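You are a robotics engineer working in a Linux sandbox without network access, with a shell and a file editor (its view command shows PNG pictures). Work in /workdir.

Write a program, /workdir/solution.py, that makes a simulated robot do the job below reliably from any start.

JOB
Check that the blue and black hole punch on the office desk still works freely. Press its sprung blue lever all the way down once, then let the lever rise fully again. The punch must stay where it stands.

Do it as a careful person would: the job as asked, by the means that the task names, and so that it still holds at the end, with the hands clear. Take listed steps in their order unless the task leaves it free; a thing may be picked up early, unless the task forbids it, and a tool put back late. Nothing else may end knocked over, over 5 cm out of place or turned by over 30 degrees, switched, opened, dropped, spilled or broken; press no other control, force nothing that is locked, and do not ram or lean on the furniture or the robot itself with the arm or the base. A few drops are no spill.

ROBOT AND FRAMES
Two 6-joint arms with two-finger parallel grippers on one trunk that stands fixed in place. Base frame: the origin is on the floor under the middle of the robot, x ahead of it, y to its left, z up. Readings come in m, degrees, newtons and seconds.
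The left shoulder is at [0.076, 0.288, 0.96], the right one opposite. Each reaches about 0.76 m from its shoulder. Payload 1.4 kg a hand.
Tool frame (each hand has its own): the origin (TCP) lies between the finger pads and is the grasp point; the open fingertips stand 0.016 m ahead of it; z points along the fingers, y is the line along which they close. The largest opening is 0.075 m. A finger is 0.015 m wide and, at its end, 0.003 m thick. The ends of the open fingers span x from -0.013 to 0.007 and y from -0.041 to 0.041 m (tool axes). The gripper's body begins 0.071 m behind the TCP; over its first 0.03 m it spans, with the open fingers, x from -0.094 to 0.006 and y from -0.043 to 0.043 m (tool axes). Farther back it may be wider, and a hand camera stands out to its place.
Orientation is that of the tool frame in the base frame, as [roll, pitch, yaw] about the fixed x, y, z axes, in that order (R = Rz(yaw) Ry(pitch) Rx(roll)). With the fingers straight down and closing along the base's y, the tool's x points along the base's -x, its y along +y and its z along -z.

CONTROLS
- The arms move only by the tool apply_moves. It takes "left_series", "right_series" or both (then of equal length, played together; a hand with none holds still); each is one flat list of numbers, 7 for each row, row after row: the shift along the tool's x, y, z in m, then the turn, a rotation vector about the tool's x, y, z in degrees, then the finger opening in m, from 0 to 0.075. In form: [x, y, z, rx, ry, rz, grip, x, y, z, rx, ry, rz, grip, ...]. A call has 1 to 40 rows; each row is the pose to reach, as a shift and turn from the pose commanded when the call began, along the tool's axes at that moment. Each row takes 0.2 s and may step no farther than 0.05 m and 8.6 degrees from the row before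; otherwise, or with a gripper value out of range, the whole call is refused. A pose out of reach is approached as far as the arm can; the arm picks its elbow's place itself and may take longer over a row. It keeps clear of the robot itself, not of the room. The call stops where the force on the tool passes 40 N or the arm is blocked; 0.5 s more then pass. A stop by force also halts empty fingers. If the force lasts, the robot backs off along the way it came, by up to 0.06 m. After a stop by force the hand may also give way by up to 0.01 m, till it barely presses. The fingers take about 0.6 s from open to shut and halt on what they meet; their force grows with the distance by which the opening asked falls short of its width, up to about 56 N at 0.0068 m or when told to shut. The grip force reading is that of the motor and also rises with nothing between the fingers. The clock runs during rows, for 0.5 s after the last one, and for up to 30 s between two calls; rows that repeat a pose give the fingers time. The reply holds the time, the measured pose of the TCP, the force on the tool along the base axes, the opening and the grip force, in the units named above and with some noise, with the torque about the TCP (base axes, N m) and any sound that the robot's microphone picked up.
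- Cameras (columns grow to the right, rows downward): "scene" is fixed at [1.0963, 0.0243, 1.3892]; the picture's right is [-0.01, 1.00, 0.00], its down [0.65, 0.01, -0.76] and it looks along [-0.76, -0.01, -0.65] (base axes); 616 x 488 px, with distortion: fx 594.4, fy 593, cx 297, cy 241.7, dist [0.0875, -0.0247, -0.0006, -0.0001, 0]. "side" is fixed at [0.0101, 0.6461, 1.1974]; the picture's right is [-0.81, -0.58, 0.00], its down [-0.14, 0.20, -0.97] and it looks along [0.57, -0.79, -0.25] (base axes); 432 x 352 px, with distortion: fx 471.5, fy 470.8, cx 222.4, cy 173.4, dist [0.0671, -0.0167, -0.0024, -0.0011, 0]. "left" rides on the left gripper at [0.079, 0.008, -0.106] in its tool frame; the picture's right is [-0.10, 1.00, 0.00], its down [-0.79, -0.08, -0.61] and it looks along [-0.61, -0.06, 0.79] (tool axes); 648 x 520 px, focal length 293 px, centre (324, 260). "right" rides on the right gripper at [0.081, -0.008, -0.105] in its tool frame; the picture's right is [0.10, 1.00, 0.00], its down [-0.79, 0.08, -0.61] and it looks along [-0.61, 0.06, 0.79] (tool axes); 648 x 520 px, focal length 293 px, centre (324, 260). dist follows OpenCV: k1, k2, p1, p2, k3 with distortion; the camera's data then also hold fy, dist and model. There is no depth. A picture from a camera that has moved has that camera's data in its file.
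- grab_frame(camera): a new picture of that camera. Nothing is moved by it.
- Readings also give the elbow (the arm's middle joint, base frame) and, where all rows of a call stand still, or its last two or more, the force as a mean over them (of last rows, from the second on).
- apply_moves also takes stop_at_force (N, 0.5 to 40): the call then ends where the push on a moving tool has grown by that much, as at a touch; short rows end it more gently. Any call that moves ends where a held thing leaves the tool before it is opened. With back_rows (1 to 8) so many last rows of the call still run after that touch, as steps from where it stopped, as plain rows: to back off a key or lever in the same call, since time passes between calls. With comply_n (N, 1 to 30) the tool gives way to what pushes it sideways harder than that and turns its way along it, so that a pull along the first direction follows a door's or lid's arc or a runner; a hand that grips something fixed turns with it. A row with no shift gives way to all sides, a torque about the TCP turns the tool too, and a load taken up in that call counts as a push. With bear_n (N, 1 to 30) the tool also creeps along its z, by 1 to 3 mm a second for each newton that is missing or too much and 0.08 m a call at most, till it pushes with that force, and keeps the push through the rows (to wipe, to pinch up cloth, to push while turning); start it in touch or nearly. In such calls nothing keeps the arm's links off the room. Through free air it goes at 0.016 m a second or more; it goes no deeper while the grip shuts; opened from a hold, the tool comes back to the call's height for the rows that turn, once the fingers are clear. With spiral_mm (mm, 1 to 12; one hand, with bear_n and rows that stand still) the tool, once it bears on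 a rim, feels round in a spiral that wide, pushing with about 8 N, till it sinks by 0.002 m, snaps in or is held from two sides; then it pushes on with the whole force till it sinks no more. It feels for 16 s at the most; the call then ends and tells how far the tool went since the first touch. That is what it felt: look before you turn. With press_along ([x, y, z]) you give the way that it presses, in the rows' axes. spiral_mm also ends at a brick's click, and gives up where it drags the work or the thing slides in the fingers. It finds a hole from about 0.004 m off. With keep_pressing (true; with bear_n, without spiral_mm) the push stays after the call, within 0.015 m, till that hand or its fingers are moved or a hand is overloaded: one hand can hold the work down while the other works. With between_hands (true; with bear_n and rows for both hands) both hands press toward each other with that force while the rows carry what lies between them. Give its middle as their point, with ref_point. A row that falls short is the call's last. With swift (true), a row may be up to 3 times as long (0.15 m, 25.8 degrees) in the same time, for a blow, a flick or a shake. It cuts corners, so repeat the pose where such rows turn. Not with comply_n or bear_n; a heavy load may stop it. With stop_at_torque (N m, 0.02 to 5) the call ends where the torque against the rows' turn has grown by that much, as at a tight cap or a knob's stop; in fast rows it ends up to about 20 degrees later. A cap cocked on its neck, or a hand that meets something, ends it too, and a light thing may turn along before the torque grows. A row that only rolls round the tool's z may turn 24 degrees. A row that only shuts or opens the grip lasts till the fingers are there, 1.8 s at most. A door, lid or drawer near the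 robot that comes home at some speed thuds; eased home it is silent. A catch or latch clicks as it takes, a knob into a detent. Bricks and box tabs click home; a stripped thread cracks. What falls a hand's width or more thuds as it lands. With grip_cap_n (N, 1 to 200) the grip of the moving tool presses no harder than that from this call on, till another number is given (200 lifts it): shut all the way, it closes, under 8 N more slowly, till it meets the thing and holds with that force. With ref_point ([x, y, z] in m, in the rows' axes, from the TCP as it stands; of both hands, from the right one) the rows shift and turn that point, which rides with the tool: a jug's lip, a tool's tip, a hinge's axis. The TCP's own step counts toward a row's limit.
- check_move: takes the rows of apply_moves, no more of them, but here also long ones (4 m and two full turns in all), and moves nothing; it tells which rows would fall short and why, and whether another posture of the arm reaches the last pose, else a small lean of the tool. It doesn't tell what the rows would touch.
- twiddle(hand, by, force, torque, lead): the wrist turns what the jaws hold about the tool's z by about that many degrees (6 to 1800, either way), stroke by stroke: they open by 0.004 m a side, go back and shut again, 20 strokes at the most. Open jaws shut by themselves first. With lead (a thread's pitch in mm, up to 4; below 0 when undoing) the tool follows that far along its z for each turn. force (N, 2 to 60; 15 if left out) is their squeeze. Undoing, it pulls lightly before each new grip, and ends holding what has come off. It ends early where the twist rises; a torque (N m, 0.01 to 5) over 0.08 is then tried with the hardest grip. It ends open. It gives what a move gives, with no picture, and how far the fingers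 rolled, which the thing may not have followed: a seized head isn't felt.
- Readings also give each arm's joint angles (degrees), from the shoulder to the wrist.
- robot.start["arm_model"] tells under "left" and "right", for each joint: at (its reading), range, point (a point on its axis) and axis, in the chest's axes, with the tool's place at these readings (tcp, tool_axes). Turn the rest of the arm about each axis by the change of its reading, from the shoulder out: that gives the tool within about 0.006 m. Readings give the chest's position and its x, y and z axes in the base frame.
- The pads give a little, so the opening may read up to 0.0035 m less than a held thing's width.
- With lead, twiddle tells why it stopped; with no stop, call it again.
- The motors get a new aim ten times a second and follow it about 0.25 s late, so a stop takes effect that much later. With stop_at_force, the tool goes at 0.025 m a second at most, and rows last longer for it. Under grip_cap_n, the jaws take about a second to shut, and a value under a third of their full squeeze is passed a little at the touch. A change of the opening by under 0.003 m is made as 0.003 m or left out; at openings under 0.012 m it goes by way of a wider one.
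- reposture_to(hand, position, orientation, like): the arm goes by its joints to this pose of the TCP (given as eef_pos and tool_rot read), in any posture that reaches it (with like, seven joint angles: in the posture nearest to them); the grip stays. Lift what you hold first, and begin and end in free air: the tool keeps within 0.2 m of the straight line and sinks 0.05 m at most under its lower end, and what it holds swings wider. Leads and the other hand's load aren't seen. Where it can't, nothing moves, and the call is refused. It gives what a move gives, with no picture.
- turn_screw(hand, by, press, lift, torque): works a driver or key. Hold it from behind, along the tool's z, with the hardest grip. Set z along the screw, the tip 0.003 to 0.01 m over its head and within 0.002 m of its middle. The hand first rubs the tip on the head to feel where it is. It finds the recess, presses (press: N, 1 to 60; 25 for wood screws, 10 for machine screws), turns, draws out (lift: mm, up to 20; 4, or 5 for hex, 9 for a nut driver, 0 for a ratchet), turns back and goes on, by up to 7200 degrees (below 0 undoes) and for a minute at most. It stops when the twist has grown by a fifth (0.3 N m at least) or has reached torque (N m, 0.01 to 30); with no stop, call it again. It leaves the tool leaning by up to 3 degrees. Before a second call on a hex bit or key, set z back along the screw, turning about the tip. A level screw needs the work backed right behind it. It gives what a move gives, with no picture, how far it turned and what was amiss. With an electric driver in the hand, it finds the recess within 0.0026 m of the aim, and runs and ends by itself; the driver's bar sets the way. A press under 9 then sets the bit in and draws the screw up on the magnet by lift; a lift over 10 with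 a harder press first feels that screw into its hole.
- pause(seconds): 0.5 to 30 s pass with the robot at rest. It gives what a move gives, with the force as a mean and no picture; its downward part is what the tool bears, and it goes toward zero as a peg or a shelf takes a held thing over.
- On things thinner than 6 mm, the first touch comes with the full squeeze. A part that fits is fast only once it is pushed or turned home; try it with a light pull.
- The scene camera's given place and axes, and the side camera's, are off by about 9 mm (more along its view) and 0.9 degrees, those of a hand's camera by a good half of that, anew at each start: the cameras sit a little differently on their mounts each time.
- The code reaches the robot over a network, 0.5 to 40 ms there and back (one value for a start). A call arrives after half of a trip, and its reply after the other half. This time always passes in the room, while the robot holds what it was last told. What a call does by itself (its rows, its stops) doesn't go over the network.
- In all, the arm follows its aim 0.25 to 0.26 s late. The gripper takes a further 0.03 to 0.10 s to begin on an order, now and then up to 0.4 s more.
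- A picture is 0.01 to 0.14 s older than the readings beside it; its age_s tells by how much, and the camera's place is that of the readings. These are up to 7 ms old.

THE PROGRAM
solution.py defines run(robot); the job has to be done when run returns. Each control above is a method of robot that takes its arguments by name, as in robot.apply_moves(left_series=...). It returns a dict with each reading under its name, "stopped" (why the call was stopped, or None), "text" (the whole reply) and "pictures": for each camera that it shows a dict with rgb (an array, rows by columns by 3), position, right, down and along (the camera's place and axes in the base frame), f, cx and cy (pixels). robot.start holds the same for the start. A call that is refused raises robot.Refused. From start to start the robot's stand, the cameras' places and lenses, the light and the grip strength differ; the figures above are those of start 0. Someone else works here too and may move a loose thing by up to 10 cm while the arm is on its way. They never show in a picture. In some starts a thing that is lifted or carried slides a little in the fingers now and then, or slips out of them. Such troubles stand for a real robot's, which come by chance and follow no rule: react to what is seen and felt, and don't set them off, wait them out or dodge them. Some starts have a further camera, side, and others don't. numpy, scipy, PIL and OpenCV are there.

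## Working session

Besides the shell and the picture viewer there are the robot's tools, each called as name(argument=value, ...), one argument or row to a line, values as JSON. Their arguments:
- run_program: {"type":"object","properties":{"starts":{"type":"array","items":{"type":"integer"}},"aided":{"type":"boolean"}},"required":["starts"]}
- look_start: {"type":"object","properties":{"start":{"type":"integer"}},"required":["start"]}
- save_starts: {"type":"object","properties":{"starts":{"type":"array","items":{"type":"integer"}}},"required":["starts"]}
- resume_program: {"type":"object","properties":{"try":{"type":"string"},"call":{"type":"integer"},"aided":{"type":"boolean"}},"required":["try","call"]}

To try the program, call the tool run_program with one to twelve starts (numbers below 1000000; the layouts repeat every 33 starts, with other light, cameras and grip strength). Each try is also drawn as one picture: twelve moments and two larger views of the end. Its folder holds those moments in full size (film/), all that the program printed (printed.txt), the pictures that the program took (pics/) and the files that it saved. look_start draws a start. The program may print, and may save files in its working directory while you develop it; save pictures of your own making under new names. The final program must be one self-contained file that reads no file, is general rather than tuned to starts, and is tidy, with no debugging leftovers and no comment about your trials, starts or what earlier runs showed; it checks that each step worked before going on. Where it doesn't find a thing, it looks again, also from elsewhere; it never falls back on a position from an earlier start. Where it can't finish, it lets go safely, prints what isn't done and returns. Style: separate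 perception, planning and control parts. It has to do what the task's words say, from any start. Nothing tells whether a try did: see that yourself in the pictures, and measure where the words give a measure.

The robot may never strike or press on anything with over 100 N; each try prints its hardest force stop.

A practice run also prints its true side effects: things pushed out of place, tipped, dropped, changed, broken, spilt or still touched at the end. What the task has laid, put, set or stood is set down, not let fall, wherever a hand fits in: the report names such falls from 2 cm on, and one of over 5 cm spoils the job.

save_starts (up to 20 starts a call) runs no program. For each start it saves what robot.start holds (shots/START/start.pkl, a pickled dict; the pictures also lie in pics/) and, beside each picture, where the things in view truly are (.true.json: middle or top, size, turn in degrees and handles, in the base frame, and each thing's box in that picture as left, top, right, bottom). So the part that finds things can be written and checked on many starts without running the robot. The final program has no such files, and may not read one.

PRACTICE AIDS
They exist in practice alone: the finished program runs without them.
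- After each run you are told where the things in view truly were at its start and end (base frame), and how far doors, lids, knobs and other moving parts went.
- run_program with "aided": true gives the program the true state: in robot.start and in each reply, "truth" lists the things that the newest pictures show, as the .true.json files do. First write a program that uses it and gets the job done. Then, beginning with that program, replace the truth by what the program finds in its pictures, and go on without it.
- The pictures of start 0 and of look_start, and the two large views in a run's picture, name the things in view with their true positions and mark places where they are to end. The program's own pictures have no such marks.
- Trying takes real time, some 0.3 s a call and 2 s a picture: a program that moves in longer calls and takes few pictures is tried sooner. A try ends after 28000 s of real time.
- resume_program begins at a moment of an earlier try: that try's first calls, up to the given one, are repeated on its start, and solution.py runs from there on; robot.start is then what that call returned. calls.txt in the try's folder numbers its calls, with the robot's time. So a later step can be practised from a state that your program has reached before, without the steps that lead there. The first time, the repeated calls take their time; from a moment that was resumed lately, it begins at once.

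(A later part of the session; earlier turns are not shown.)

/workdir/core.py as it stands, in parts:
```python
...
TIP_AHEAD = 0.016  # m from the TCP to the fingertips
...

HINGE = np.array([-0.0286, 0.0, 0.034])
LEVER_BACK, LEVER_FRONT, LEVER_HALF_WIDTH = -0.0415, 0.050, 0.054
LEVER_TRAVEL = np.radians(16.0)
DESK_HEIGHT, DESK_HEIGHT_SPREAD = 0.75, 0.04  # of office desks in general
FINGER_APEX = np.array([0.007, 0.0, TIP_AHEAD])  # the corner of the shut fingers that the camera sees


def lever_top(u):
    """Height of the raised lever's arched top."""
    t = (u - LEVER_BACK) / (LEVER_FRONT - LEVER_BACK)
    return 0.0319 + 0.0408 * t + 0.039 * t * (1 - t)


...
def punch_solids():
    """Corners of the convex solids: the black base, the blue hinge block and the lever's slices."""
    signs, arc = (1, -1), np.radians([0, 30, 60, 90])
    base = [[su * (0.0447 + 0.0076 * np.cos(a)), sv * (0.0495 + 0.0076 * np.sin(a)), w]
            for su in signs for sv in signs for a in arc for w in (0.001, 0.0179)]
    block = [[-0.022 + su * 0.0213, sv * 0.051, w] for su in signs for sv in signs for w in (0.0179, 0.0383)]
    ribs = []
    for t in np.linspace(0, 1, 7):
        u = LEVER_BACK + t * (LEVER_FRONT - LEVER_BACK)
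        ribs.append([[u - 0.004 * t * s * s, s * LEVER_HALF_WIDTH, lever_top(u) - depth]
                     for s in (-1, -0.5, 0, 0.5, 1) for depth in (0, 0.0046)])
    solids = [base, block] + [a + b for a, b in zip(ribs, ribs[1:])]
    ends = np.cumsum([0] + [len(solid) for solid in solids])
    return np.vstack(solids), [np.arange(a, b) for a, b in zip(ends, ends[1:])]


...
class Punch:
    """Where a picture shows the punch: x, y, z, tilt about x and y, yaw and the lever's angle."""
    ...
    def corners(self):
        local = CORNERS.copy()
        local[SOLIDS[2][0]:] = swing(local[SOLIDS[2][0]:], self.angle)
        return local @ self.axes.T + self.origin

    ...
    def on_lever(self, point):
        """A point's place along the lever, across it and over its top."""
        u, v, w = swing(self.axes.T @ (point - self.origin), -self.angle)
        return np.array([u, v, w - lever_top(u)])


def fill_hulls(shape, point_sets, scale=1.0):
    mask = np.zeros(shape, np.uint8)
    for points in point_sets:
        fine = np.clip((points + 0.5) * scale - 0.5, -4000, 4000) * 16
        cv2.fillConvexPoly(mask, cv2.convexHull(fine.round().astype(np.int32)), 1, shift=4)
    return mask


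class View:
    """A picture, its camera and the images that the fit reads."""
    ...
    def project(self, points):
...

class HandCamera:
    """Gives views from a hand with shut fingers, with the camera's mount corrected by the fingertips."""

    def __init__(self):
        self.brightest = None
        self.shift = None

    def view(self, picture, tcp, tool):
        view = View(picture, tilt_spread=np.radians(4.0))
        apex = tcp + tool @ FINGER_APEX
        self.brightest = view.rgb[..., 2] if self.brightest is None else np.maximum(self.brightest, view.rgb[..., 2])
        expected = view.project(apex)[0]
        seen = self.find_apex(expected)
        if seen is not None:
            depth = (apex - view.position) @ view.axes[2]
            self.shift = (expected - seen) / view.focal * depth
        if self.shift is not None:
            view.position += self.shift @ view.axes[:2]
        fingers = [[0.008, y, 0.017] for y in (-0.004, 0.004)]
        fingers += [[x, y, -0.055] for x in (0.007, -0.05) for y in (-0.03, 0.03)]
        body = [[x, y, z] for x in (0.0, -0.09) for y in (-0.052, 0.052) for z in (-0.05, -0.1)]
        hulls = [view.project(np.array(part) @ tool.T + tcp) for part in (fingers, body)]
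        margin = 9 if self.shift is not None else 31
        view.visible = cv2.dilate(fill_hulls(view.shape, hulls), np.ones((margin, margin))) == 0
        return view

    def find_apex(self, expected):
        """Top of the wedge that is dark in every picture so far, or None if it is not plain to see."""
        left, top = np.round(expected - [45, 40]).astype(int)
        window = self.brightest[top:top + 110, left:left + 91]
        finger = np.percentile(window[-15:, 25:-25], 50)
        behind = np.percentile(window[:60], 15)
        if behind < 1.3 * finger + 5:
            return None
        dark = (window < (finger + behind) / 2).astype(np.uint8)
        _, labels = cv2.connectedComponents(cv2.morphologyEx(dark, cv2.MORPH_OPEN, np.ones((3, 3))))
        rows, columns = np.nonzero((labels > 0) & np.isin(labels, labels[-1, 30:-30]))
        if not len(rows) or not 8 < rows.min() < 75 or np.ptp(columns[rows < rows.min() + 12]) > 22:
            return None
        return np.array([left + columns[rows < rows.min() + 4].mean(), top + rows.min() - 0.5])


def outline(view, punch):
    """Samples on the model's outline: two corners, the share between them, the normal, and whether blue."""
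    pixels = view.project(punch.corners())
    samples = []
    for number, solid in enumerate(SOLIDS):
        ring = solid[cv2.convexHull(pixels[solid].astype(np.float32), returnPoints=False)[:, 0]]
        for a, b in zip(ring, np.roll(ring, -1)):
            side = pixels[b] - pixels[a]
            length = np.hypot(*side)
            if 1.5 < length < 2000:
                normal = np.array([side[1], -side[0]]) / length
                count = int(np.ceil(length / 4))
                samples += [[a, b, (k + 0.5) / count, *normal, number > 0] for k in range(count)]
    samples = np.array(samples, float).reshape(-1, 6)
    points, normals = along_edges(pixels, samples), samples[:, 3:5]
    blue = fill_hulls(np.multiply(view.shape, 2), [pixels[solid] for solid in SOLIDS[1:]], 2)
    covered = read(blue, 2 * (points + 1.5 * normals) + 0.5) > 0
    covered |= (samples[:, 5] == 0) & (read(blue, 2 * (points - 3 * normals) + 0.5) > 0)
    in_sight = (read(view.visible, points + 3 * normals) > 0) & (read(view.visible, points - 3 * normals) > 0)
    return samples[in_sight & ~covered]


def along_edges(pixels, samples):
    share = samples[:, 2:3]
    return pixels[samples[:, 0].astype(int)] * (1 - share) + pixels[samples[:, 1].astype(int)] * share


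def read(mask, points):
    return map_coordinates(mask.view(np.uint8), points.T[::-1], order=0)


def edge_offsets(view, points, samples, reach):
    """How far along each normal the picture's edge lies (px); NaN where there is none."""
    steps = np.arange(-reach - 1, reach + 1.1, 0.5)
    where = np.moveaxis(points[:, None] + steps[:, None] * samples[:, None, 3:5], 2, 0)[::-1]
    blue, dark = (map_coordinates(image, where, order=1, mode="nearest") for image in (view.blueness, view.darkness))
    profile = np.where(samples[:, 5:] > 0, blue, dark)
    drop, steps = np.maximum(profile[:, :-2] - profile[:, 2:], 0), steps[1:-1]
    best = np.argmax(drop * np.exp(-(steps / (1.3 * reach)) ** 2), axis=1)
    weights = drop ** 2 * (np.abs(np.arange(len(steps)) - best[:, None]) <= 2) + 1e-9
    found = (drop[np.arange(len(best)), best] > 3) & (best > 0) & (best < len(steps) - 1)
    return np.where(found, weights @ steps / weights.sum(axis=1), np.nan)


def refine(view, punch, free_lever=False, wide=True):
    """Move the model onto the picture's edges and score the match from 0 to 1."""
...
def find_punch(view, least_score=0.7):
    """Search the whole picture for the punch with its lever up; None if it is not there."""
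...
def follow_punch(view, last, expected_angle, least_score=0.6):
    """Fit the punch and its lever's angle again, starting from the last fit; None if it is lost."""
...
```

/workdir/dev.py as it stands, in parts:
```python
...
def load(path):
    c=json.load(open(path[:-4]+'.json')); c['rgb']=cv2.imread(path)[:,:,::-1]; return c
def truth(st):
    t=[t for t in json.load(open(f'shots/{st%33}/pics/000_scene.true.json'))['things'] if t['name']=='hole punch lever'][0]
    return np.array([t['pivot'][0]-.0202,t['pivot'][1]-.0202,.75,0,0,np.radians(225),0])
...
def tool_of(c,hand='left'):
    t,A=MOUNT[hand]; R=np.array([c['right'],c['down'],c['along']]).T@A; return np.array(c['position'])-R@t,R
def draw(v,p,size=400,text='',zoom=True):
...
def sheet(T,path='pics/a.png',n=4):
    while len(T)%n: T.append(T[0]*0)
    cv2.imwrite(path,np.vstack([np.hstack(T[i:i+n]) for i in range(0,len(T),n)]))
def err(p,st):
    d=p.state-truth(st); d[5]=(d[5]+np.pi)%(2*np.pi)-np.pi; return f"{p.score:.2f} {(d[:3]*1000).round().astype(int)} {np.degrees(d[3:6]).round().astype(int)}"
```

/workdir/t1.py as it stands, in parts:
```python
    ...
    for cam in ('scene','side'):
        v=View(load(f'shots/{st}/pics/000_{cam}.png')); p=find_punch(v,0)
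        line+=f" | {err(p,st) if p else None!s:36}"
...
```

```bash
cd /workdir; python3 - <<'E'
s=open('core.py').read()
s=s.replace("-0.0415, 0.050, 0.054","-0.041, 0.049, 0.053").replace("0.0319 + 0.0408 * t + 0.039 * t","0.0324 + 0.0402 * t + 0.0384 * t")
s=s.replace("su * (0.0447 + 0.0076 * np.cos(a)), sv * (0.0495 + 0.0076 * np.sin(a))","su * (0.044 + 0.0075 * np.cos(a)), sv * (0.0487 + 0.0075 * np.sin(a))").replace("(0.001, 0.0179)","(0.002, 0.0186)")
s=s.replace("[-0.022 + su * 0.0213, sv * 0.051, w]","[-0.0216 + su * 0.021, sv * 0.0503, w]").replace("(0.0179, 0.0383)","(0.0186, 0.0387)").replace("(0, 0.0046)","(0, 0.0045)")
open('core.py','w').write(s)
E
cat > t2.py <<'E'
from dev import *
import glob
T=[]
for d in sorted(glob.glob('runs/005_*')):
    st=int(d.split('start')[1]); hc=HandCamera(); last=None; print(d)
    m,rec=pickle.load(open(glob.glob(d+'/**/log.pkl',recursive=True)[0],'rb')); tr=[None,None]+[r[2][0] for r in rec if r[2][0] is not None]
    for k,f in enumerate(sorted(glob.glob(d+'/pics/*_left.png'))[1:-1]):
        c=load(f); tcp,R=tool_of(c); v=hc.view(c,tcp,R); t=time.time()
        p=find_punch(v,0) if k<2 else follow_punch(v,last,last.angle+np.radians(3),0)
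        if p is None: print('none'); continue
        last=p
        print('  ',err(p,st),'ang %.1f'%np.degrees(p.angle),tr[k] if k<len(tr) else '','tip',(p.on_lever(tcp+.016*R[:,2])*1000).round(1),None if hc.shift is None else (hc.shift*1000).round(1),'%.1fs'%(time.time()-t))
        if k in(1,6): T.append(draw(v,p,text=f[5:]))
sheet(T)
E
python3 t2.py
```

```text
runs/005_start1
   0.95 [ -4  10 -13] [3 2 1] ang 0.0 None tip [ 60.  -70.3 129. ] None 0.7s
   0.92 [ -3   3 -10] [2 2 1] ang 0.0 None tip [37.4 -2.1 47.7] None 0.8s
   0.91 [  1   1 -14] [1 2 0] ang 10.5 9.5 tip [39.8 -8.9  7.2] [ 2.  -6.3] 0.4s
   0.90 [  0   1 -15] [2 2 0] ang 14.0 12.8 tip [39.4 -9.   7.2] [ 2.  -6.3] 0.4s
   0.90 [  0   2 -16] [2 3 0] ang 17.0 15.9 tip [39.1 -9.   7.1] [ 2.1 -6.3] 0.4s
   0.90 [ -1   2 -17] [2 3 0] ang 17.2 16.0 tip [39.  -8.9  7.2] [ 2.  -6.3] 0.4s
   0.90 [ -2   2 -18] [2 3 0] ang 17.2 16.0 tip [39.  -8.9  7.1] [ 2.  -6.3] 0.4s
   0.90 [ -4   3 -20] [2 3 0] ang 17.2 16.0 tip [39.  -8.8  7.1] [ 2.  -6.3] 0.4s
runs/005_start2
   0.97 [ 7 11 10] [ 3 -1  0] ang 0.0 None tip [ 67.7 -71.6 115.2] [-1.2  2.3] 0.6s
   0.93 [3 6 9] [ 1 -2  0] ang 0.0 None tip [39.8  4.6 32.4] [-1.1  2.3] 0.7s
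   0.90 [-1  3  5] [ 1 -1 -1] ang 6.5 5.2 tip [33.5  2.4  0.4] [-1.1  2.3] 0.4s
   0.90 [-3  3  3] [ 1 -1 -1] ang 10.0 8.7 tip [33.   2.5  0. ] [-1.1  2.3] 0.4s
   0.89 [-4  1  1] [ 1 -1 -1] ang 12.1 10.8 tip [32.1  3.1 -0. ] [-1.1  2.3] 0.3s
   0.89 [-5  0  1] [ 1  0 -1] ang 14.1 12.7 tip [31.1  3.9 -0.1] [-1.1  2.3] 0.3s
   0.87 [-6  1 -1] [ 1  0 -1] ang 15.2 13.7 tip [30.8  4.1 -0. ] [-1.1  2.3] 0.3s
   0.88 [-8  1 -4] [ 2  0 -1] ang 16.3 15.0 tip [30.7  4.   0. ] [-1.1  2.3] 0.3s
runs/005_start3
   0.96 [ 16 -20  21] [-1 -3 -1] ang 0.0 None tip [ 67.9 -89.  107.3] [ -5.8 -10.2] 0.4s
   0.94 [ 15 -20  18] [-3 -5 -3] ang 0.0 None tip [ 32.9 -12.   26.9] [ -5.7 -10.2] 0.5s
   0.91 [  9 -19  11] [-3 -3 -3] ang 9.1 7.6 tip [ 25.3 -12.1  10.4] [ -5.7 -10.2] 0.2s
   0.92 [  8 -19   9] [-3 -3 -3] ang 12.4 10.8 tip [ 24.8 -12.2  10. ] [ -5.7 -10.2] 0.2s
   0.91 [  6 -19   7] [-3 -3 -3] ang 16.0 14.3 tip [ 23.7 -12.    9.6] [ -5.7 -10.2] 0.3s
   0.91 [  6 -19   4] [-3 -3 -3] ang 17.7 16.0 tip [ 23.1 -11.7   9.4] [ -5.7 -10.2] 0.2s
   0.89 [  5 -19   1] [-3 -2 -3] ang 17.7 16.0 tip [ 23.4 -11.6   9.3] [ -5.7 -10.2] 0.2s
   0.90 [  3 -19  -3] [-3 -2 -3] ang 17.7 16.0 tip [ 23.2 -11.7   9.4] [ -5.7 -10.2] 0.2s
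runs/005_start4
   0.94 [ 6 -7  1] [ 0 -1  1] ang 0.0 None tip [ 55.9 -74.3 123.4] None 0.4s
   0.91 [ 7 -9  0] [-1 -1  1] ang 0.0 None tip [36.9 -7.3 41.2] [ 2.  -3.4] 0.7s
   0.89 [  3 -10  -4] [-2 -1  1] ang 9.3 8.5 tip [28.7 -8.3 10.5] [ 2.  -3.4] 0.4s
   0.89 [ 1 -9 -6] [-2 -1  1] ang 12.7 11.8 tip [28.  -8.4 10.2] [ 2.  -3.4] 0.4s
   0.87 [  0 -10  -8] [-2  0  1] ang 15.2 14.3 tip [27.6 -8.4  9.9] [ 2.  -3.4] 0.4s
   0.86 [ -1 -10  -8] [-2  0  1] ang 16.9 16.0 tip [27.4 -8.4  9.8] [ 2.  -3.4] 0.4s
   0.87 [ -2 -10 -10] [-2  0  1] ang 17.1 16.0 tip [27.3 -8.5 10. ] [ 2.  -3.4] 0.4s
   0.87 [ -4  -9 -13] [-2  0  1] ang 17.1 16.0 tip [27.3 -8.4  9.9] [ 2.  -3.4] 0.4s
runs/005_start6
   0.95 [ -8  10 -35] [0 6 3] ang -0.0 None tip [ 87.3 -82.8 149.9] [-0.1  2.8] 0.6s
   0.95 [ -7   5 -22] [-1  6  3] ang -0.0 None tip [46.1 -0.3 58.8] [-0.2  2.8] 0.7s
   0.93 [ -3   7 -28] [0 7 3] ang 9.5 10.8 tip [47.2 -3.1  4.7] [-0.2  2.8] 0.4s
   0.88 [ -3   7 -30] [-2  6  2] ang 16.6 14.6 tip [45.1 -1.   7.5] [-0.2  2.8] 0.4s
   0.89 [ -3   8 -31] [-2  7  2] ang 18.0 16.0 tip [44.4  0.7  7.5] [-0.2  2.8] 0.4s
   0.88 [ -4   9 -31] [-2  7  2] ang 18.1 16.0 tip [44.2  1.6  7.3] [-0.2  2.8] 0.4s
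   0.88 [ -4   9 -32] [-2  7  2] ang 18.3 16.0 tip [44.1  2.3  7.3] [-0.2  2.8] 0.3s
   0.91 [ -6  12 -36] [0 8 3] ang 14.7 16.0 tip [45.7  1.   4.7] [-0.2  2.8] 0.3s
runs/005_start9
   0.95 [ 1  4 -5] [1 2 1] ang 0.0 None tip [ 74.5 -82.2 124.2] [-1.  -6.8] 0.4s
   0.94 [ 2  3 -3] [0 2 0] ang -0.0 None tip [42.8 -0.9 39.5] [-0.9 -6.8] 0.5s
   0.92 [ 0  2 -8] [1 2 0] ang 5.3 6.8 tip [40.1 -0.1  3.5] [-0.9 -6.8] 0.3s
   0.89 [ -1   2 -10] [1 3 0] ang 8.5 10.0 tip [39.5  0.5  3. ] [-0.9 -6.8] 0.2s
   0.87 [ -3   0 -10] [-1  2 -1] ang 13.3 11.9 tip [37.2  2.5  5.1] [-0.9 -6.8] 0.3s
   0.89 [ -3   0 -11] [-1  2 -1] ang 16.7 15.0 tip [37.1  2.6  4.8] [-1.  -6.8] 0.3s
   0.88 [ -4   2 -14] [-1  3 -1] ang 17.7 16.0 tip [37.1  2.7  4.7] [-0.9 -6.8] 0.3s
   0.89 [ -6   2 -16] [-1  3 -1] ang 17.6 16.0 tip [37.1  2.8  4.7] [-0.9 -6.8] 0.3s
```

View /workdir/pics/a.png

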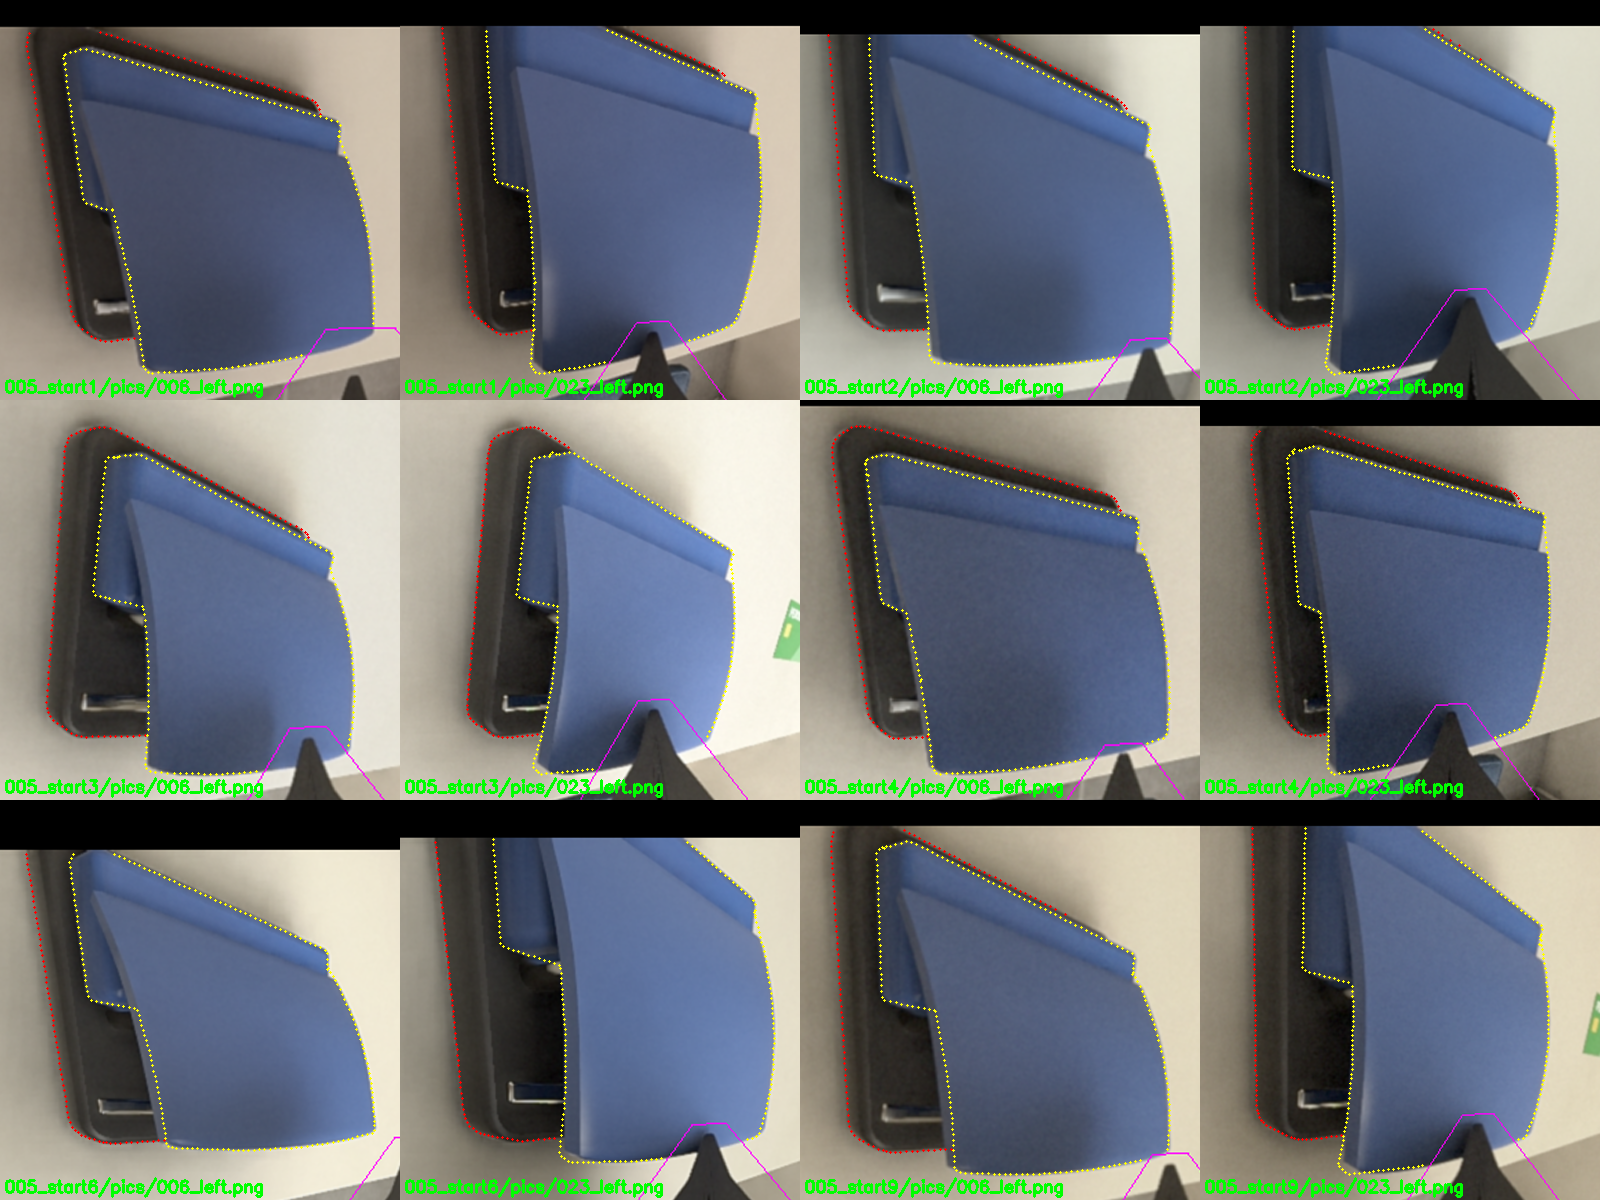

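```bash
cd /workdir; cat > shapefit2.py <<'E'
from dev import *
import core, glob
S0=dict(bu=.0515,bc=0.,bv=.0562,bh=.0186,b0=.002,br=.0075,be=.002,ku0=-.0426,ku1=-.0006,kv=.0503,kh=.0387,kr=.003,k0=.0186,
        lu0=-.031,lw0=.041,lu1=.049,lw1=.0726,bow=.030,skew=0.,lt=.0045,lv=.053,nose=.004,crown=0.0,lean=0.0)
def solids(S):
    signs,arc=(1,-1),np.radians([0,30,60,90]); r=S['br']; e=S['be']
    base=[[S['bc']+su*(S['bu']-r+(r-i)*np.cos(a)),sv*(S['bv']-r+(r-i)*np.sin(a)),w] for su in signs for sv in signs for a in arc for w,i in ((S['b0'],0),(S['bh']-e,0),(S['bh'],e))]
    r=S['kr']; kc=(S['ku0']+S['ku1'])/2; ku=(S['ku1']-S['ku0'])/2
    block=[[kc+su*(ku-r*a),sv*(S['kv']-r*b),w] for su in signs for sv in signs for w,a,b in ((S['k0'],1,0),(S['k0'],0,1),(S['kh']-r,1,0),(S['kh']-r,0,1),(S['kh'],1,1))]
    ribs=[]
    for t in np.linspace(0,1,7):
        u=S['lu0']+t*(S['lu1']-S['lu0']); w=S['lw0']+t*(S['lw1']-S['lw0'])+t*(1-t)*(S['bow']+S['skew']*(1-2*t))
        ribs.append([[u-S['nose']*t*s*s+d*S['lean'],s*S['lv'],w-d*S['lt']-S['crown']*s*s] for s in (-1,-.5,0,.5,1) for d in (0,1)])
    so=[base,block]+[a+b for a,b in zip(ribs,ribs[1:])]; ends=np.cumsum([0]+[len(x) for x in so])
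    return np.vstack(so),[np.arange(a,b) for a,b in zip(ends,ends[1:])]
def use(S): core.CORNERS,core.SOLIDS=solids(S)
items=[]
for st,cam in [(i,'scene') for i in (0,1,2,9,10,13,14,15,17,23,24,26,27,29,32)]+[(i,'side') for i in (1,2,4,5,7,10,11,14,16,18,24)]:
    v=View(load(f'shots/{st}/pics/000_{cam}.png')); p=find_punch(v,0); items.append([v,p.state.copy(),truth(st),np.array([.009]*3+[.01]*3),f'{st}{cam}'])
for d in sorted(glob.glob('runs/005_*')):
    st=int(d.split('start')[1]); hc=HandCamera()
    m,rec=pickle.load(open(glob.glob(d+'/**/log.pkl',recursive=True)[0],'rb')); tr=[0,0]+[r[2][0] for r in rec if r[2][0] is not None]
    for k,f in enumerate(sorted(glob.glob(d+'/pics/*_left.png'))[1:8]):
        c=load(f); v=hc.view(c,*tool_of(c))
        p=find_punch(v,0) if k<2 else refine(v,Punch(np.append(p.state[:6],np.radians(tr[k]))))
        if k in (0,1,2,4,6) and not(st==3 and k==1): items.append([v,p.state.copy(),truth(st),np.array([.03]*3+[.06]*3),f'{st}h{k}'])
S=dict(S0); keys=list(S)
for R in [8,6,6,5,4,4,3,3,3,3,3]:
    use(S); Es=[]
    for v,x,*_ in items:
        s=outline(v,Punch(x)); pts=along_edges(v.project(Punch(x).corners()),s); o=edge_offsets(v,pts,s,R); ok=~np.isnan(o); Es.append((s[ok],pts[ok]+o[ok,None]*s[ok,3:5]))
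    def res(v,x,E): return ((along_edges(v.project(Punch(x).corners()),E[0])-E[1])*E[0][:,3:5]).sum(1)
    for rep in range(2):
        Vs=[solids(S)[0]]+[solids({**S,k:S[k]+1e-5})[0] for k in keys]
        N=len(keys)+6*len(items); H=np.zeros((N,N)); g=np.zeros(N); rms=[]
        for m,((v,x,x0,sig,_),E) in enumerate(zip(items,Es)):
            rs=[]
            for V in Vs[::-1]: core.CORNERS=V; rs.append(res(v,x,E))
            r=rs[-1]; J=(np.array(rs[-2::-1]+[res(v,x+1e-5*np.eye(7)[i],E) for i in range(6)])-r).T/1e-5
            w=.2/(1+(r/(R/3))**2); ii=np.r_[:len(keys),len(keys)+6*m+np.arange(6)]; dx=(x-x0)[:6]; dx[5]=(dx[5]+np.pi)%(2*np.pi)-np.pi
            H[np.ix_(ii,ii)]+=J.T@(J*w[:,None]); g[ii]+=J.T@(w*r); jj=ii[-6:]; H[jj,jj]+=1/sig**2; g[jj]+=dx/sig**2; rms.append(np.mean(np.minimum(abs(r),2)))
        kk=np.arange(len(keys)); H[kk,kk]+=1/.004**2; g[kk]+=np.array([S[k]-S0[k] for k in keys])/.004**2
        d=-np.linalg.solve(H,g)
        for i,k in enumerate(keys): S[k]+=d[i]
        for m,I in enumerate(items): I[1][:6]+=d[len(keys)+6*m:][:6]
use(S); print({k:round(float(v),4) for k,v in S.items()}); print(np.round(rms,2)); print(np.mean([I[1]-I[2] for I in items[:26]],0).round(4))
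sheet([draw(items[i][0],Punch(items[i][1]),800,items[i][4]) for i in (-6,-16)],n=2)
E
python3 shapefit2.py
```

```text
{'bu': 0.0519, 'bc': 0.0021, 'bv': 0.0568, 'bh': 0.0174, 'b0': 0.003, 'br': 0.0086, 'be': 0.001, 'ku0': -0.0415, 'ku1': 0.002, 'kv': 0.0514, 'kh': 0.039, 'kr': 0.0022, 'k0': 0.0204, 'lu0': -0.0288, 'lw0': 0.0421, 'lu1': 0.0501, 'lw1': 0.0747, 'bow': 0.0264, 'skew': 0.0099, 'lt': 0.0054, 'lv': 0.0531, 'nose': 0.0041, 'crown': 0.0011, 'lean': 0.0011}
[0.57 0.52 0.16 0.34 0.27 0.23 0.29 0.29 0.16 0.28 0.77 0.61 0.38 0.53
 0.17 0.27 0.24 0.15 0.34 0.24 0.51 0.23 0.35 0.22 0.2  0.35 0.18 0.25
 0.26 0.25 0.26 0.23 0.35 0.26 0.25 0.28 0.28 0.24 0.23 0.23 0.18 0.33
 0.31 0.34 0.37 0.3  0.3  0.6  0.52 0.36 0.3  0.38 0.8  0.36 0.32]
[ 0.0011  0.0021  0.001  -0.0004  0.0003  0.0002 -0.    ]
```

View /workdir/pics/a.png

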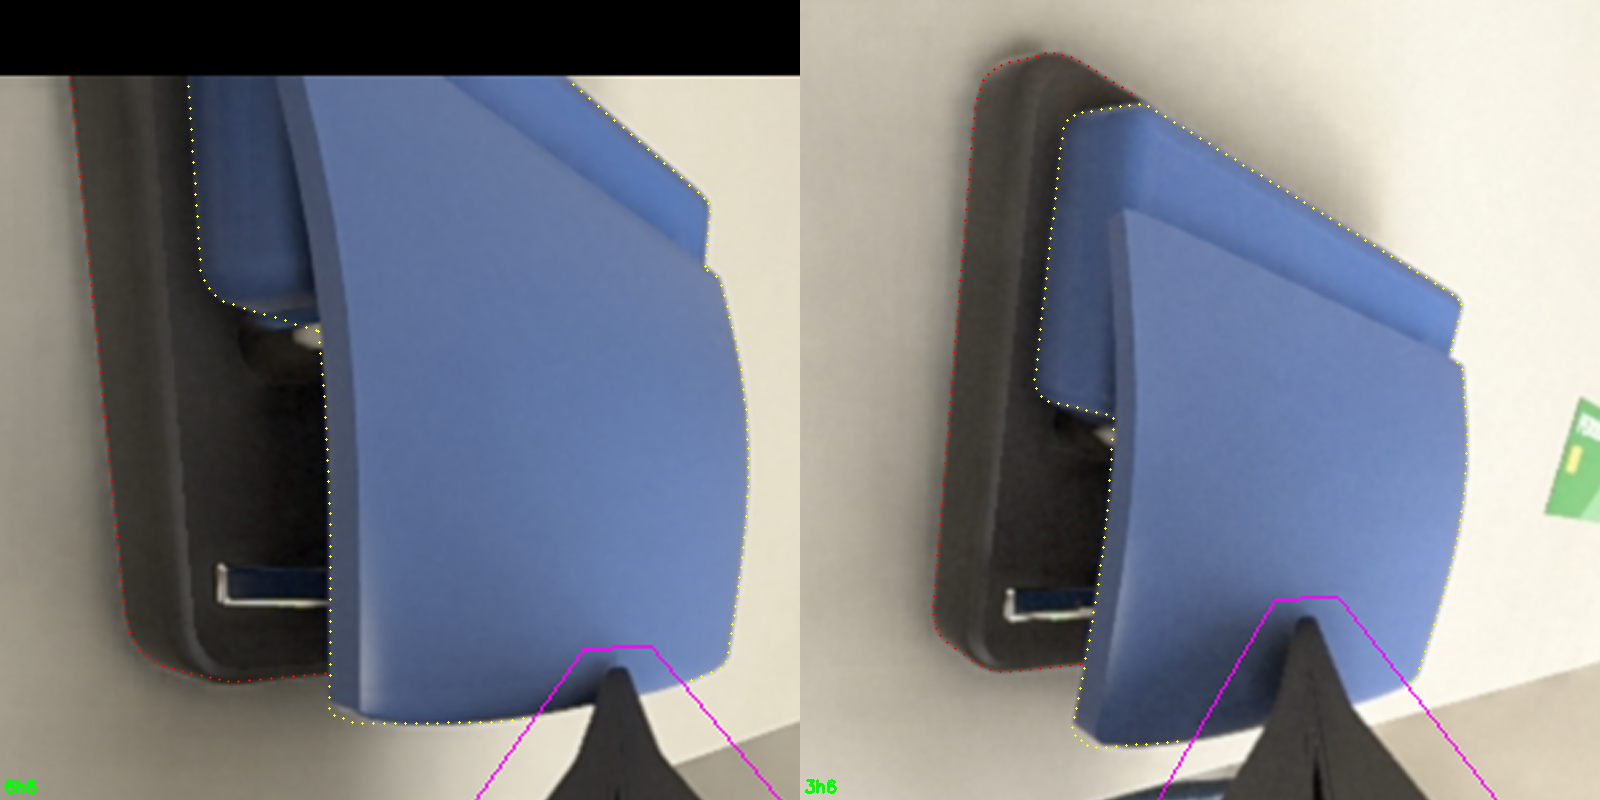

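```bash
cd /workdir; python3 - <<'E'
s=open('core.py').read()
a=s.index("HINGE = np.array"); b=s.index("LEVER_TRAVEL =")
s=s[:a]+"HINGE = np.array([-0.0307, 0.0, 0.034])\nLEVER_BACK, LEVER_FRONT, LEVER_HALF_WIDTH = -0.0309, 0.048, 0.0531\n"+s[b:]
s=s.replace("return 0.0324 + 0.0402 * t + 0.0384 * t * (1 - t)","return 0.0421 + 0.0326 * t + t * (1 - t) * (0.0363 - 0.0198 * t)")
a=s.index("    base = [[su"); b=s.index("    solids = [base, block]")
s=s[:a]+'''    base = [[su * (0.0433 + 0.0086 * np.cos(a)), sv * (0.0482 + 0.0086 * np.sin(a)), w]
            for su in signs for sv in signs for a in arc for w in (0.003, 0.017)]
    block = [[-0.0218 + su * u, sv * v, w] for su in signs for sv in signs for u, v, w in (
        (0.0195, 0.0514, 0.0204), (0.0217, 0.0492, 0.0204), (0.0195, 0.0514, 0.0368), (0.0217, 0.0492, 0.0368),
        (0.0195, 0.0492, 0.039))]
    ribs = []
    for t in np.linspace(0, 1, 7):
        u = LEVER_BACK + t * (LEVER_FRONT - LEVER_BACK)
        ribs.append([[u + du - 0.0041 * t * s * s, s * LEVER_HALF_WIDTH, lever_top(u) + dw - 0.0011 * s * s]
                     for s in (-1, -0.5, 0, 0.5, 1) for du, dw in ((0, 0), (0.0011, -0.0054))])
'''+s[b:]
open('core.py','w').write(s)
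E
sed -i 's/-.0202/-.0217/g' dev.py
python3 t2.py | awk '{print}' | grep -o 'runs.*\|ang [^t]*' | tr '\n' ' ' | sed 's/runs/\nruns/g; s/ang //g'
cat > t3.py <<'E'
from dev import *
T=[]
for f,hand,w in [('shots/0/pics/000_left.png','left',.075),('shots/5/pics/000_right.png','right',.075),('runs/003_start2/pics/002_left.png','left',.075),('runs/005_start3/pics/006_left.png','left',0)]:
    c=load(f); v=View(c); tcp,R=tool_of(c,hand); im=(255*(c['rgb'][:,:,::-1]/255.)**.6).astype(np.uint8); k=4
    im=cv2.resize(im[180:300,200:450],None,fx=k,fy=k,interpolation=cv2.INTER_CUBIC)
    for s in (-1,1):
        P=np.array([[.007,0,.016],[.007,.003,.016],[.007,0,-.01],[.007,.009,-.01],[-.013,.003,.016]])*[1,s,1]+[0,s*w/2,0]
        for q in v.project(P@R.T+tcp): cv2.circle(im,tuple(((q+.5-[200,180])*k).astype(int).tolist()),3,(0,0,255),-1)
    T.append(im)
sheet(T,n=2)
E
python3 t3.py
```

```text
runs/005_start1 -0.0 None  0.0 None  9.7 9.5  13.0 12.8  15.9 15.9  16.0 16.0  16.0 16.0  16.1 16.0  
runs/005_start2 -0.0 None  0.0 None  5.5 5.2  9.0 8.7  11.0 10.8  12.9 12.7  14.0 13.7  15.2 15.0  
runs/005_start3 -0.0 None  0.0 None  7.8 7.6  11.0 10.8  14.5 14.3  16.1 16.0  16.0 16.0  16.0 16.0  
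runs/005_start4 -0.0 None  0.0 None  8.7 8.5  12.0 11.8  14.5 14.3  16.2 16.0  16.2 16.0  16.2 16.0  
runs/005_start6 -0.0 None  -0.0 None  8.4 10.8  15.1 14.6  16.4 16.0  16.4 16.0  16.5 16.0  16.6 16.0  
runs/005_start9 -0.0 None  -0.0 None  4.6 6.8  10.4 10.0  12.3 11.9  15.4 15.0  16.3 16.0  16.4 16.0  
```

View /workdir/pics/a.png

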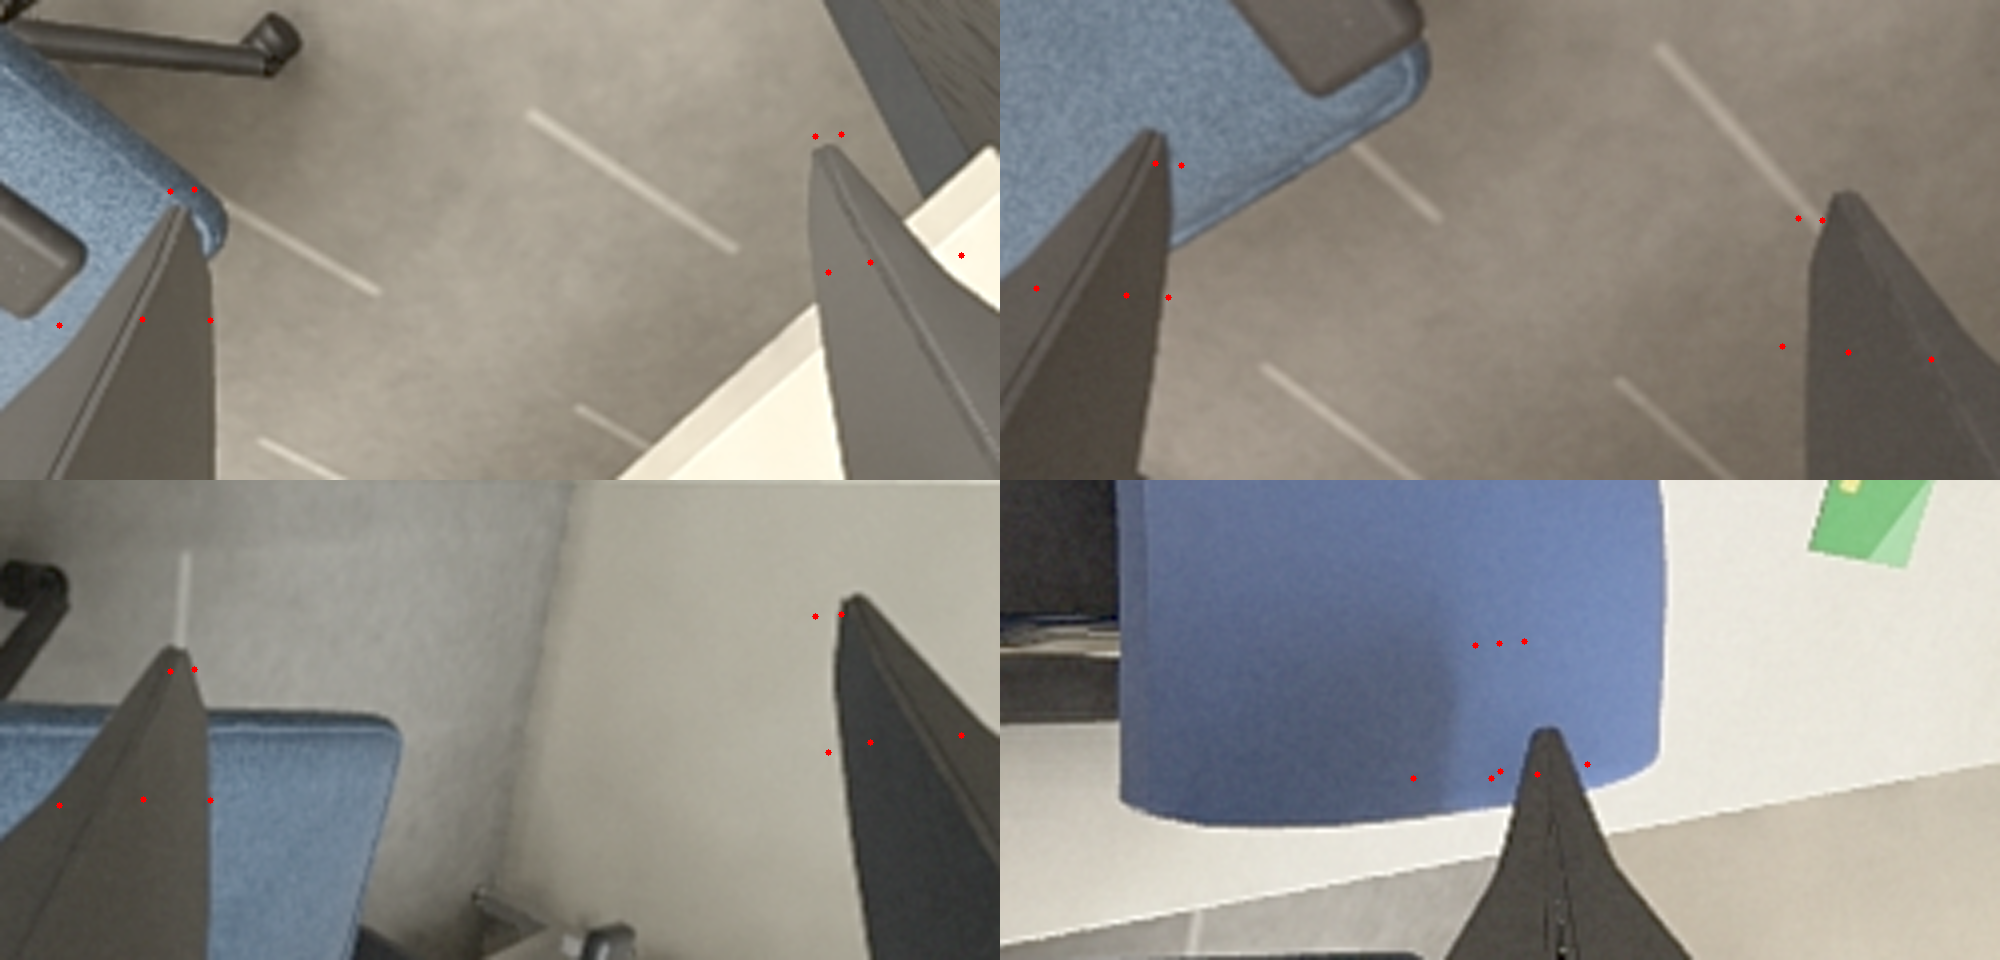

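```bash
cd /workdir; python3 - <<'E'
s=open('core.py').read()
s=s.replace("FINGER_APEX = np.array([0.007, 0.0, TIP_AHEAD])  # the corner of the shut fingers that the camera sees\n",
'''
# The end of one finger in tool axes, with y from its inner face; the first corner is its very tip.
FINGER_END = np.array([[0.007, 0.0, 0.016], [0.007, 0.0018, 0.016], [-0.001, 0.0, 0.015], [-0.013, 0.0, 0.006],
                       [0.007, 0.0062, -0.012], [0.007, 0.0, -0.012], [-0.022, 0.0, -0.012]])
FINGER_ROOT = np.array([[x, y, -0.055] for x in (0.007, -0.05) for y in (0.0, 0.03)])
GRIPPER_BODY = np.array([[x, y, z] for x in (0.0, -0.09) for y in (-0.052, 0.052) for z in (-0.05, -0.1)])
''')
a=s.index("class HandCamera:"); b=s.index("def outline(")
s=s[:a]+'''class HandCamera:
    """Gives the views of one hand's camera, with its mount corrected by where the fingertips show."""

    def __init__(self):
        self.sightings = []  # a fingertip in the camera's axes as read, and the direction it is seen in
        self.shift = np.zeros(3)

    def view(self, picture, tcp, tool, opening):
        view = View(picture, tilt_spread=np.radians(4.0))

        def finger(corners, side):
            return ((corners + [0, opening / 2, 0]) * [1, side, 1]) @ tool.T + tcp

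        ends = [finger(FINGER_END, side) for side in (1, -1)]
        for wedge in ends if opening > 0.02 else [np.vstack(ends)]:
            seen = find_wedge(view, view.project(wedge))
            if seen is not None:
                self.sightings.append((view.axes @ (wedge[0] - view.position), (seen - view.centre) / view.focal))
        if self.sightings:
            self.shift = least_squares(self.misfit, np.zeros(3), loss="cauchy", x_scale=0.005).x
        view.position += self.shift @ view.axes
        parts = [finger(np.vstack([FINGER_END, FINGER_ROOT]), side) for side in (1, -1)]
        own = fill_hulls(view.shape, [view.project(part) for part in parts + [GRIPPER_BODY @ tool.T + tcp]])
        view.visible = cv2.dilate(own, np.ones((9, 9) if self.sightings else (31, 31))) == 0
        return view

    def misfit(self, shift):
        tips, directions = (np.array(column) for column in zip(*self.sightings))
        tips = tips - shift
        return np.append((tips[:, :2] / tips[:, 2:] - directions).ravel() / 0.007, shift / 0.015)


def find_wedge(view, corners, reach=36):
    """Where the first corner of a dark wedge of this shape lies, near its expected place; or None."""
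    def slopes(image):
        return np.dstack([cv2.Sobel(image, cv2.CV_32F, *order) / 8 for order in ((1, 0), (0, 1))])

    left, top = np.round(corners[0] - [40, 8]).astype(int)
    shape = fill_hulls((240, 320), [corners - [left, top]], 4).astype(np.float32)
    shape = cv2.GaussianBlur(cv2.resize(shape, (80, 60), interpolation=cv2.INTER_AREA), (0, 0), 0.6)
    pattern = -slopes(shape)[:36]
    window = view.rgb[max(top - reach, 0):top + 36 + reach, max(left - reach, 0):left + 80 + reach, 2]
    if window.shape != (36 + 2 * reach, 80 + 2 * reach):
        return None
    field = slopes(np.log(window + 10))
    field /= np.linalg.norm(field, axis=2, keepdims=True) + 0.04
    match = cv2.matchTemplate(field, pattern, cv2.TM_CCORR) / np.linalg.norm(pattern, axis=2).sum()
    _, best, _, place = cv2.minMaxLoc(match)
    return corners[0] + np.array(place) - reach if best > 0.45 else None


'''+s[b:]
s=s.replace('''    drop, steps = np.maximum(profile[:, :-2] - profile[:, 2:], 0), steps[1:-1]
''','''    drop, steps = np.maximum(profile[:, :-2] - profile[:, 2:], 0), steps[1:-1]
    padded = np.pad(blue, ((0, 0), (3, 3)), mode="edge")
    drop[(padded[:, 8:] > 0.5 * padded[:, :-8]) & (samples[:, 5:] > 0)] = 0  # still blue beyond it
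''')
s=s.replace("steps = np.arange(-reach - 1, reach + 1.1, 0.5)","steps = np.arange(-reach - 2, reach + 2.1, 0.5)")
open('core.py','w').write(s)
E
sed -i 's/hc.view(c,tcp,R)/hc.view(c,tcp,R,0)/; s/hc=HandCamera(); last=None;/hc=HandCamera(); last=None; c=load(d+"\/pics\/000_left.png"); hc.view(c,*tool_of(c),.075);/' t2.py
python3 t2.py | cut -c3- | awk 'NR%9==1||NR%9==3||NR%9==4||NR%9==7'
cat > t4.py <<'E'
from dev import *
A=[]
for st in range(33):
    for hand in ('left','right'):
        c=load(f'shots/{st}/pics/000_{hand}.png'); hc=HandCamera(); hc.view(c,*tool_of(c,hand),.075); A.append([len(hc.sightings),*hc.shift*1000, np.abs(hc.misfit(hc.shift)[:-3]).max() if hc.sightings else 0])
A=np.array(A); ok=A[:,0]==2; print(np.bincount(A[:,0].astype(int)),A[ok].mean(0).round(1),A[ok].std(0).round(1),A[ok].max(0).round(1),A[ok].min(0).round(1))
E
python3 t4.py
```

```text
ns/005_start1
 0.93 [  5   9 -10] [3 2 1] ang 0.0 None tip [43.5 -3.8 45.7] [ 2.2 -6.6 -3.5] 1.0s
 0.93 [  3   5 -12] [2 2 1] ang 9.7 9.5 tip [41.6 -7.8  4.1] [ 2.3 -6.4 -3.4] 0.5s
 0.94 [  1   6 -16] [3 3 0] ang 16.0 16.0 tip [41.5 -7.9  4.2] [ 2.4 -6.7 -3.3] 0.6s
ns/005_start2
 0.96 [7 2 5] [ 2 -2  0] ang 0.0 None tip [36.5 -1.5 36.4] [-0.9  2.   6.7] 0.9s
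 0.96 [ 2 -1  1] [ 2 -1  0] ang 5.5 5.2 tip [30.3 -3.4  3.7] [-0.8  2.4  6.7] 0.5s
 0.97 [-3 -5 -2] [ 2 -1 -1] ang 12.9 12.7 tip [26.9 -2.   1.8] [-0.2  3.8  6.6] 0.5s
ns/005_start3
 0.97 [ 14 -12  22] [-2 -5 -2] ang 0.0 None tip [34.3 -6.9 22.1] [ -6.2 -10.2  -7.7] 0.9s
 0.96 [  8 -12  15] [-2 -3 -2] ang 7.8 7.6 tip [28.2 -6.9  5. ] [ -6.1 -10.   -7.6] 0.5s
 0.96 [  5 -12   8] [-2 -3 -3] ang 16.1 16.0 tip [26.4 -7.   3.7] [-5.5 -9.3 -7. ] 0.5s
ns/005_start4
 0.93 [ 7 -2  5] [ 0 -1  1] ang 0.0 None tip [37.6 -3.8 36.1] [ 2.2 -2.4 -7.2] 0.8s
 0.94 [ 3 -4  1] [-1 -1  1] ang 8.7 8.5 tip [30.9 -4.8  4.8] [ 2.4 -2.3 -7.1] 0.5s
 0.94 [-1 -6 -4] [-1 -1  1] ang 16.2 16.0 tip [29.1 -6.5  5.1] [ 3.  -1.9 -5. ] 0.5s
ns/005_start6
 0.92 [ -6   7 -21] [0 6 3] ang -0.0 None tip [44.9  0.  56.5] [-0.   3.5 -1.7] 0.8s
 0.95 [ -2   8 -26] [-1  6  3] ang 11.4 10.8 tip [46.1 -0.5  3.8] [-0.   3.4 -1.7] 0.5s
 0.94 [ -3  12 -30] [-1  6  3] ang 16.4 16.0 tip [45.1  2.2  4. ] [-0.   3.3 -1.7] 0.5s
ns/005_start9
 0.93 [ 5  2 -4] [1 2 0] ang -0.0 None tip [41.4 -4.3 40. ] [-0.8 -7.1  2.6] 1.0s
 0.92 [ 3  1 -8] [0 1 0] ang 7.2 6.8 tip [38.  -1.   5.4] [-0.7 -7.   2.6] 0.5s
 0.92 [ -1  -1 -11] [0 2 0] ang 15.4 15.0 tip [36.  -0.3  3.3] [-0.  -5.3  2.5] 0.5s
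[ 0  0 66] [ 2.  -0.2 -0.9  0.7  0.7] [0.  3.1 3.6 6.  1. ] [ 2.   7.1  8.5 16.4  6. ] [  2.   -7.2  -9.8 -11.8   0.1]
```

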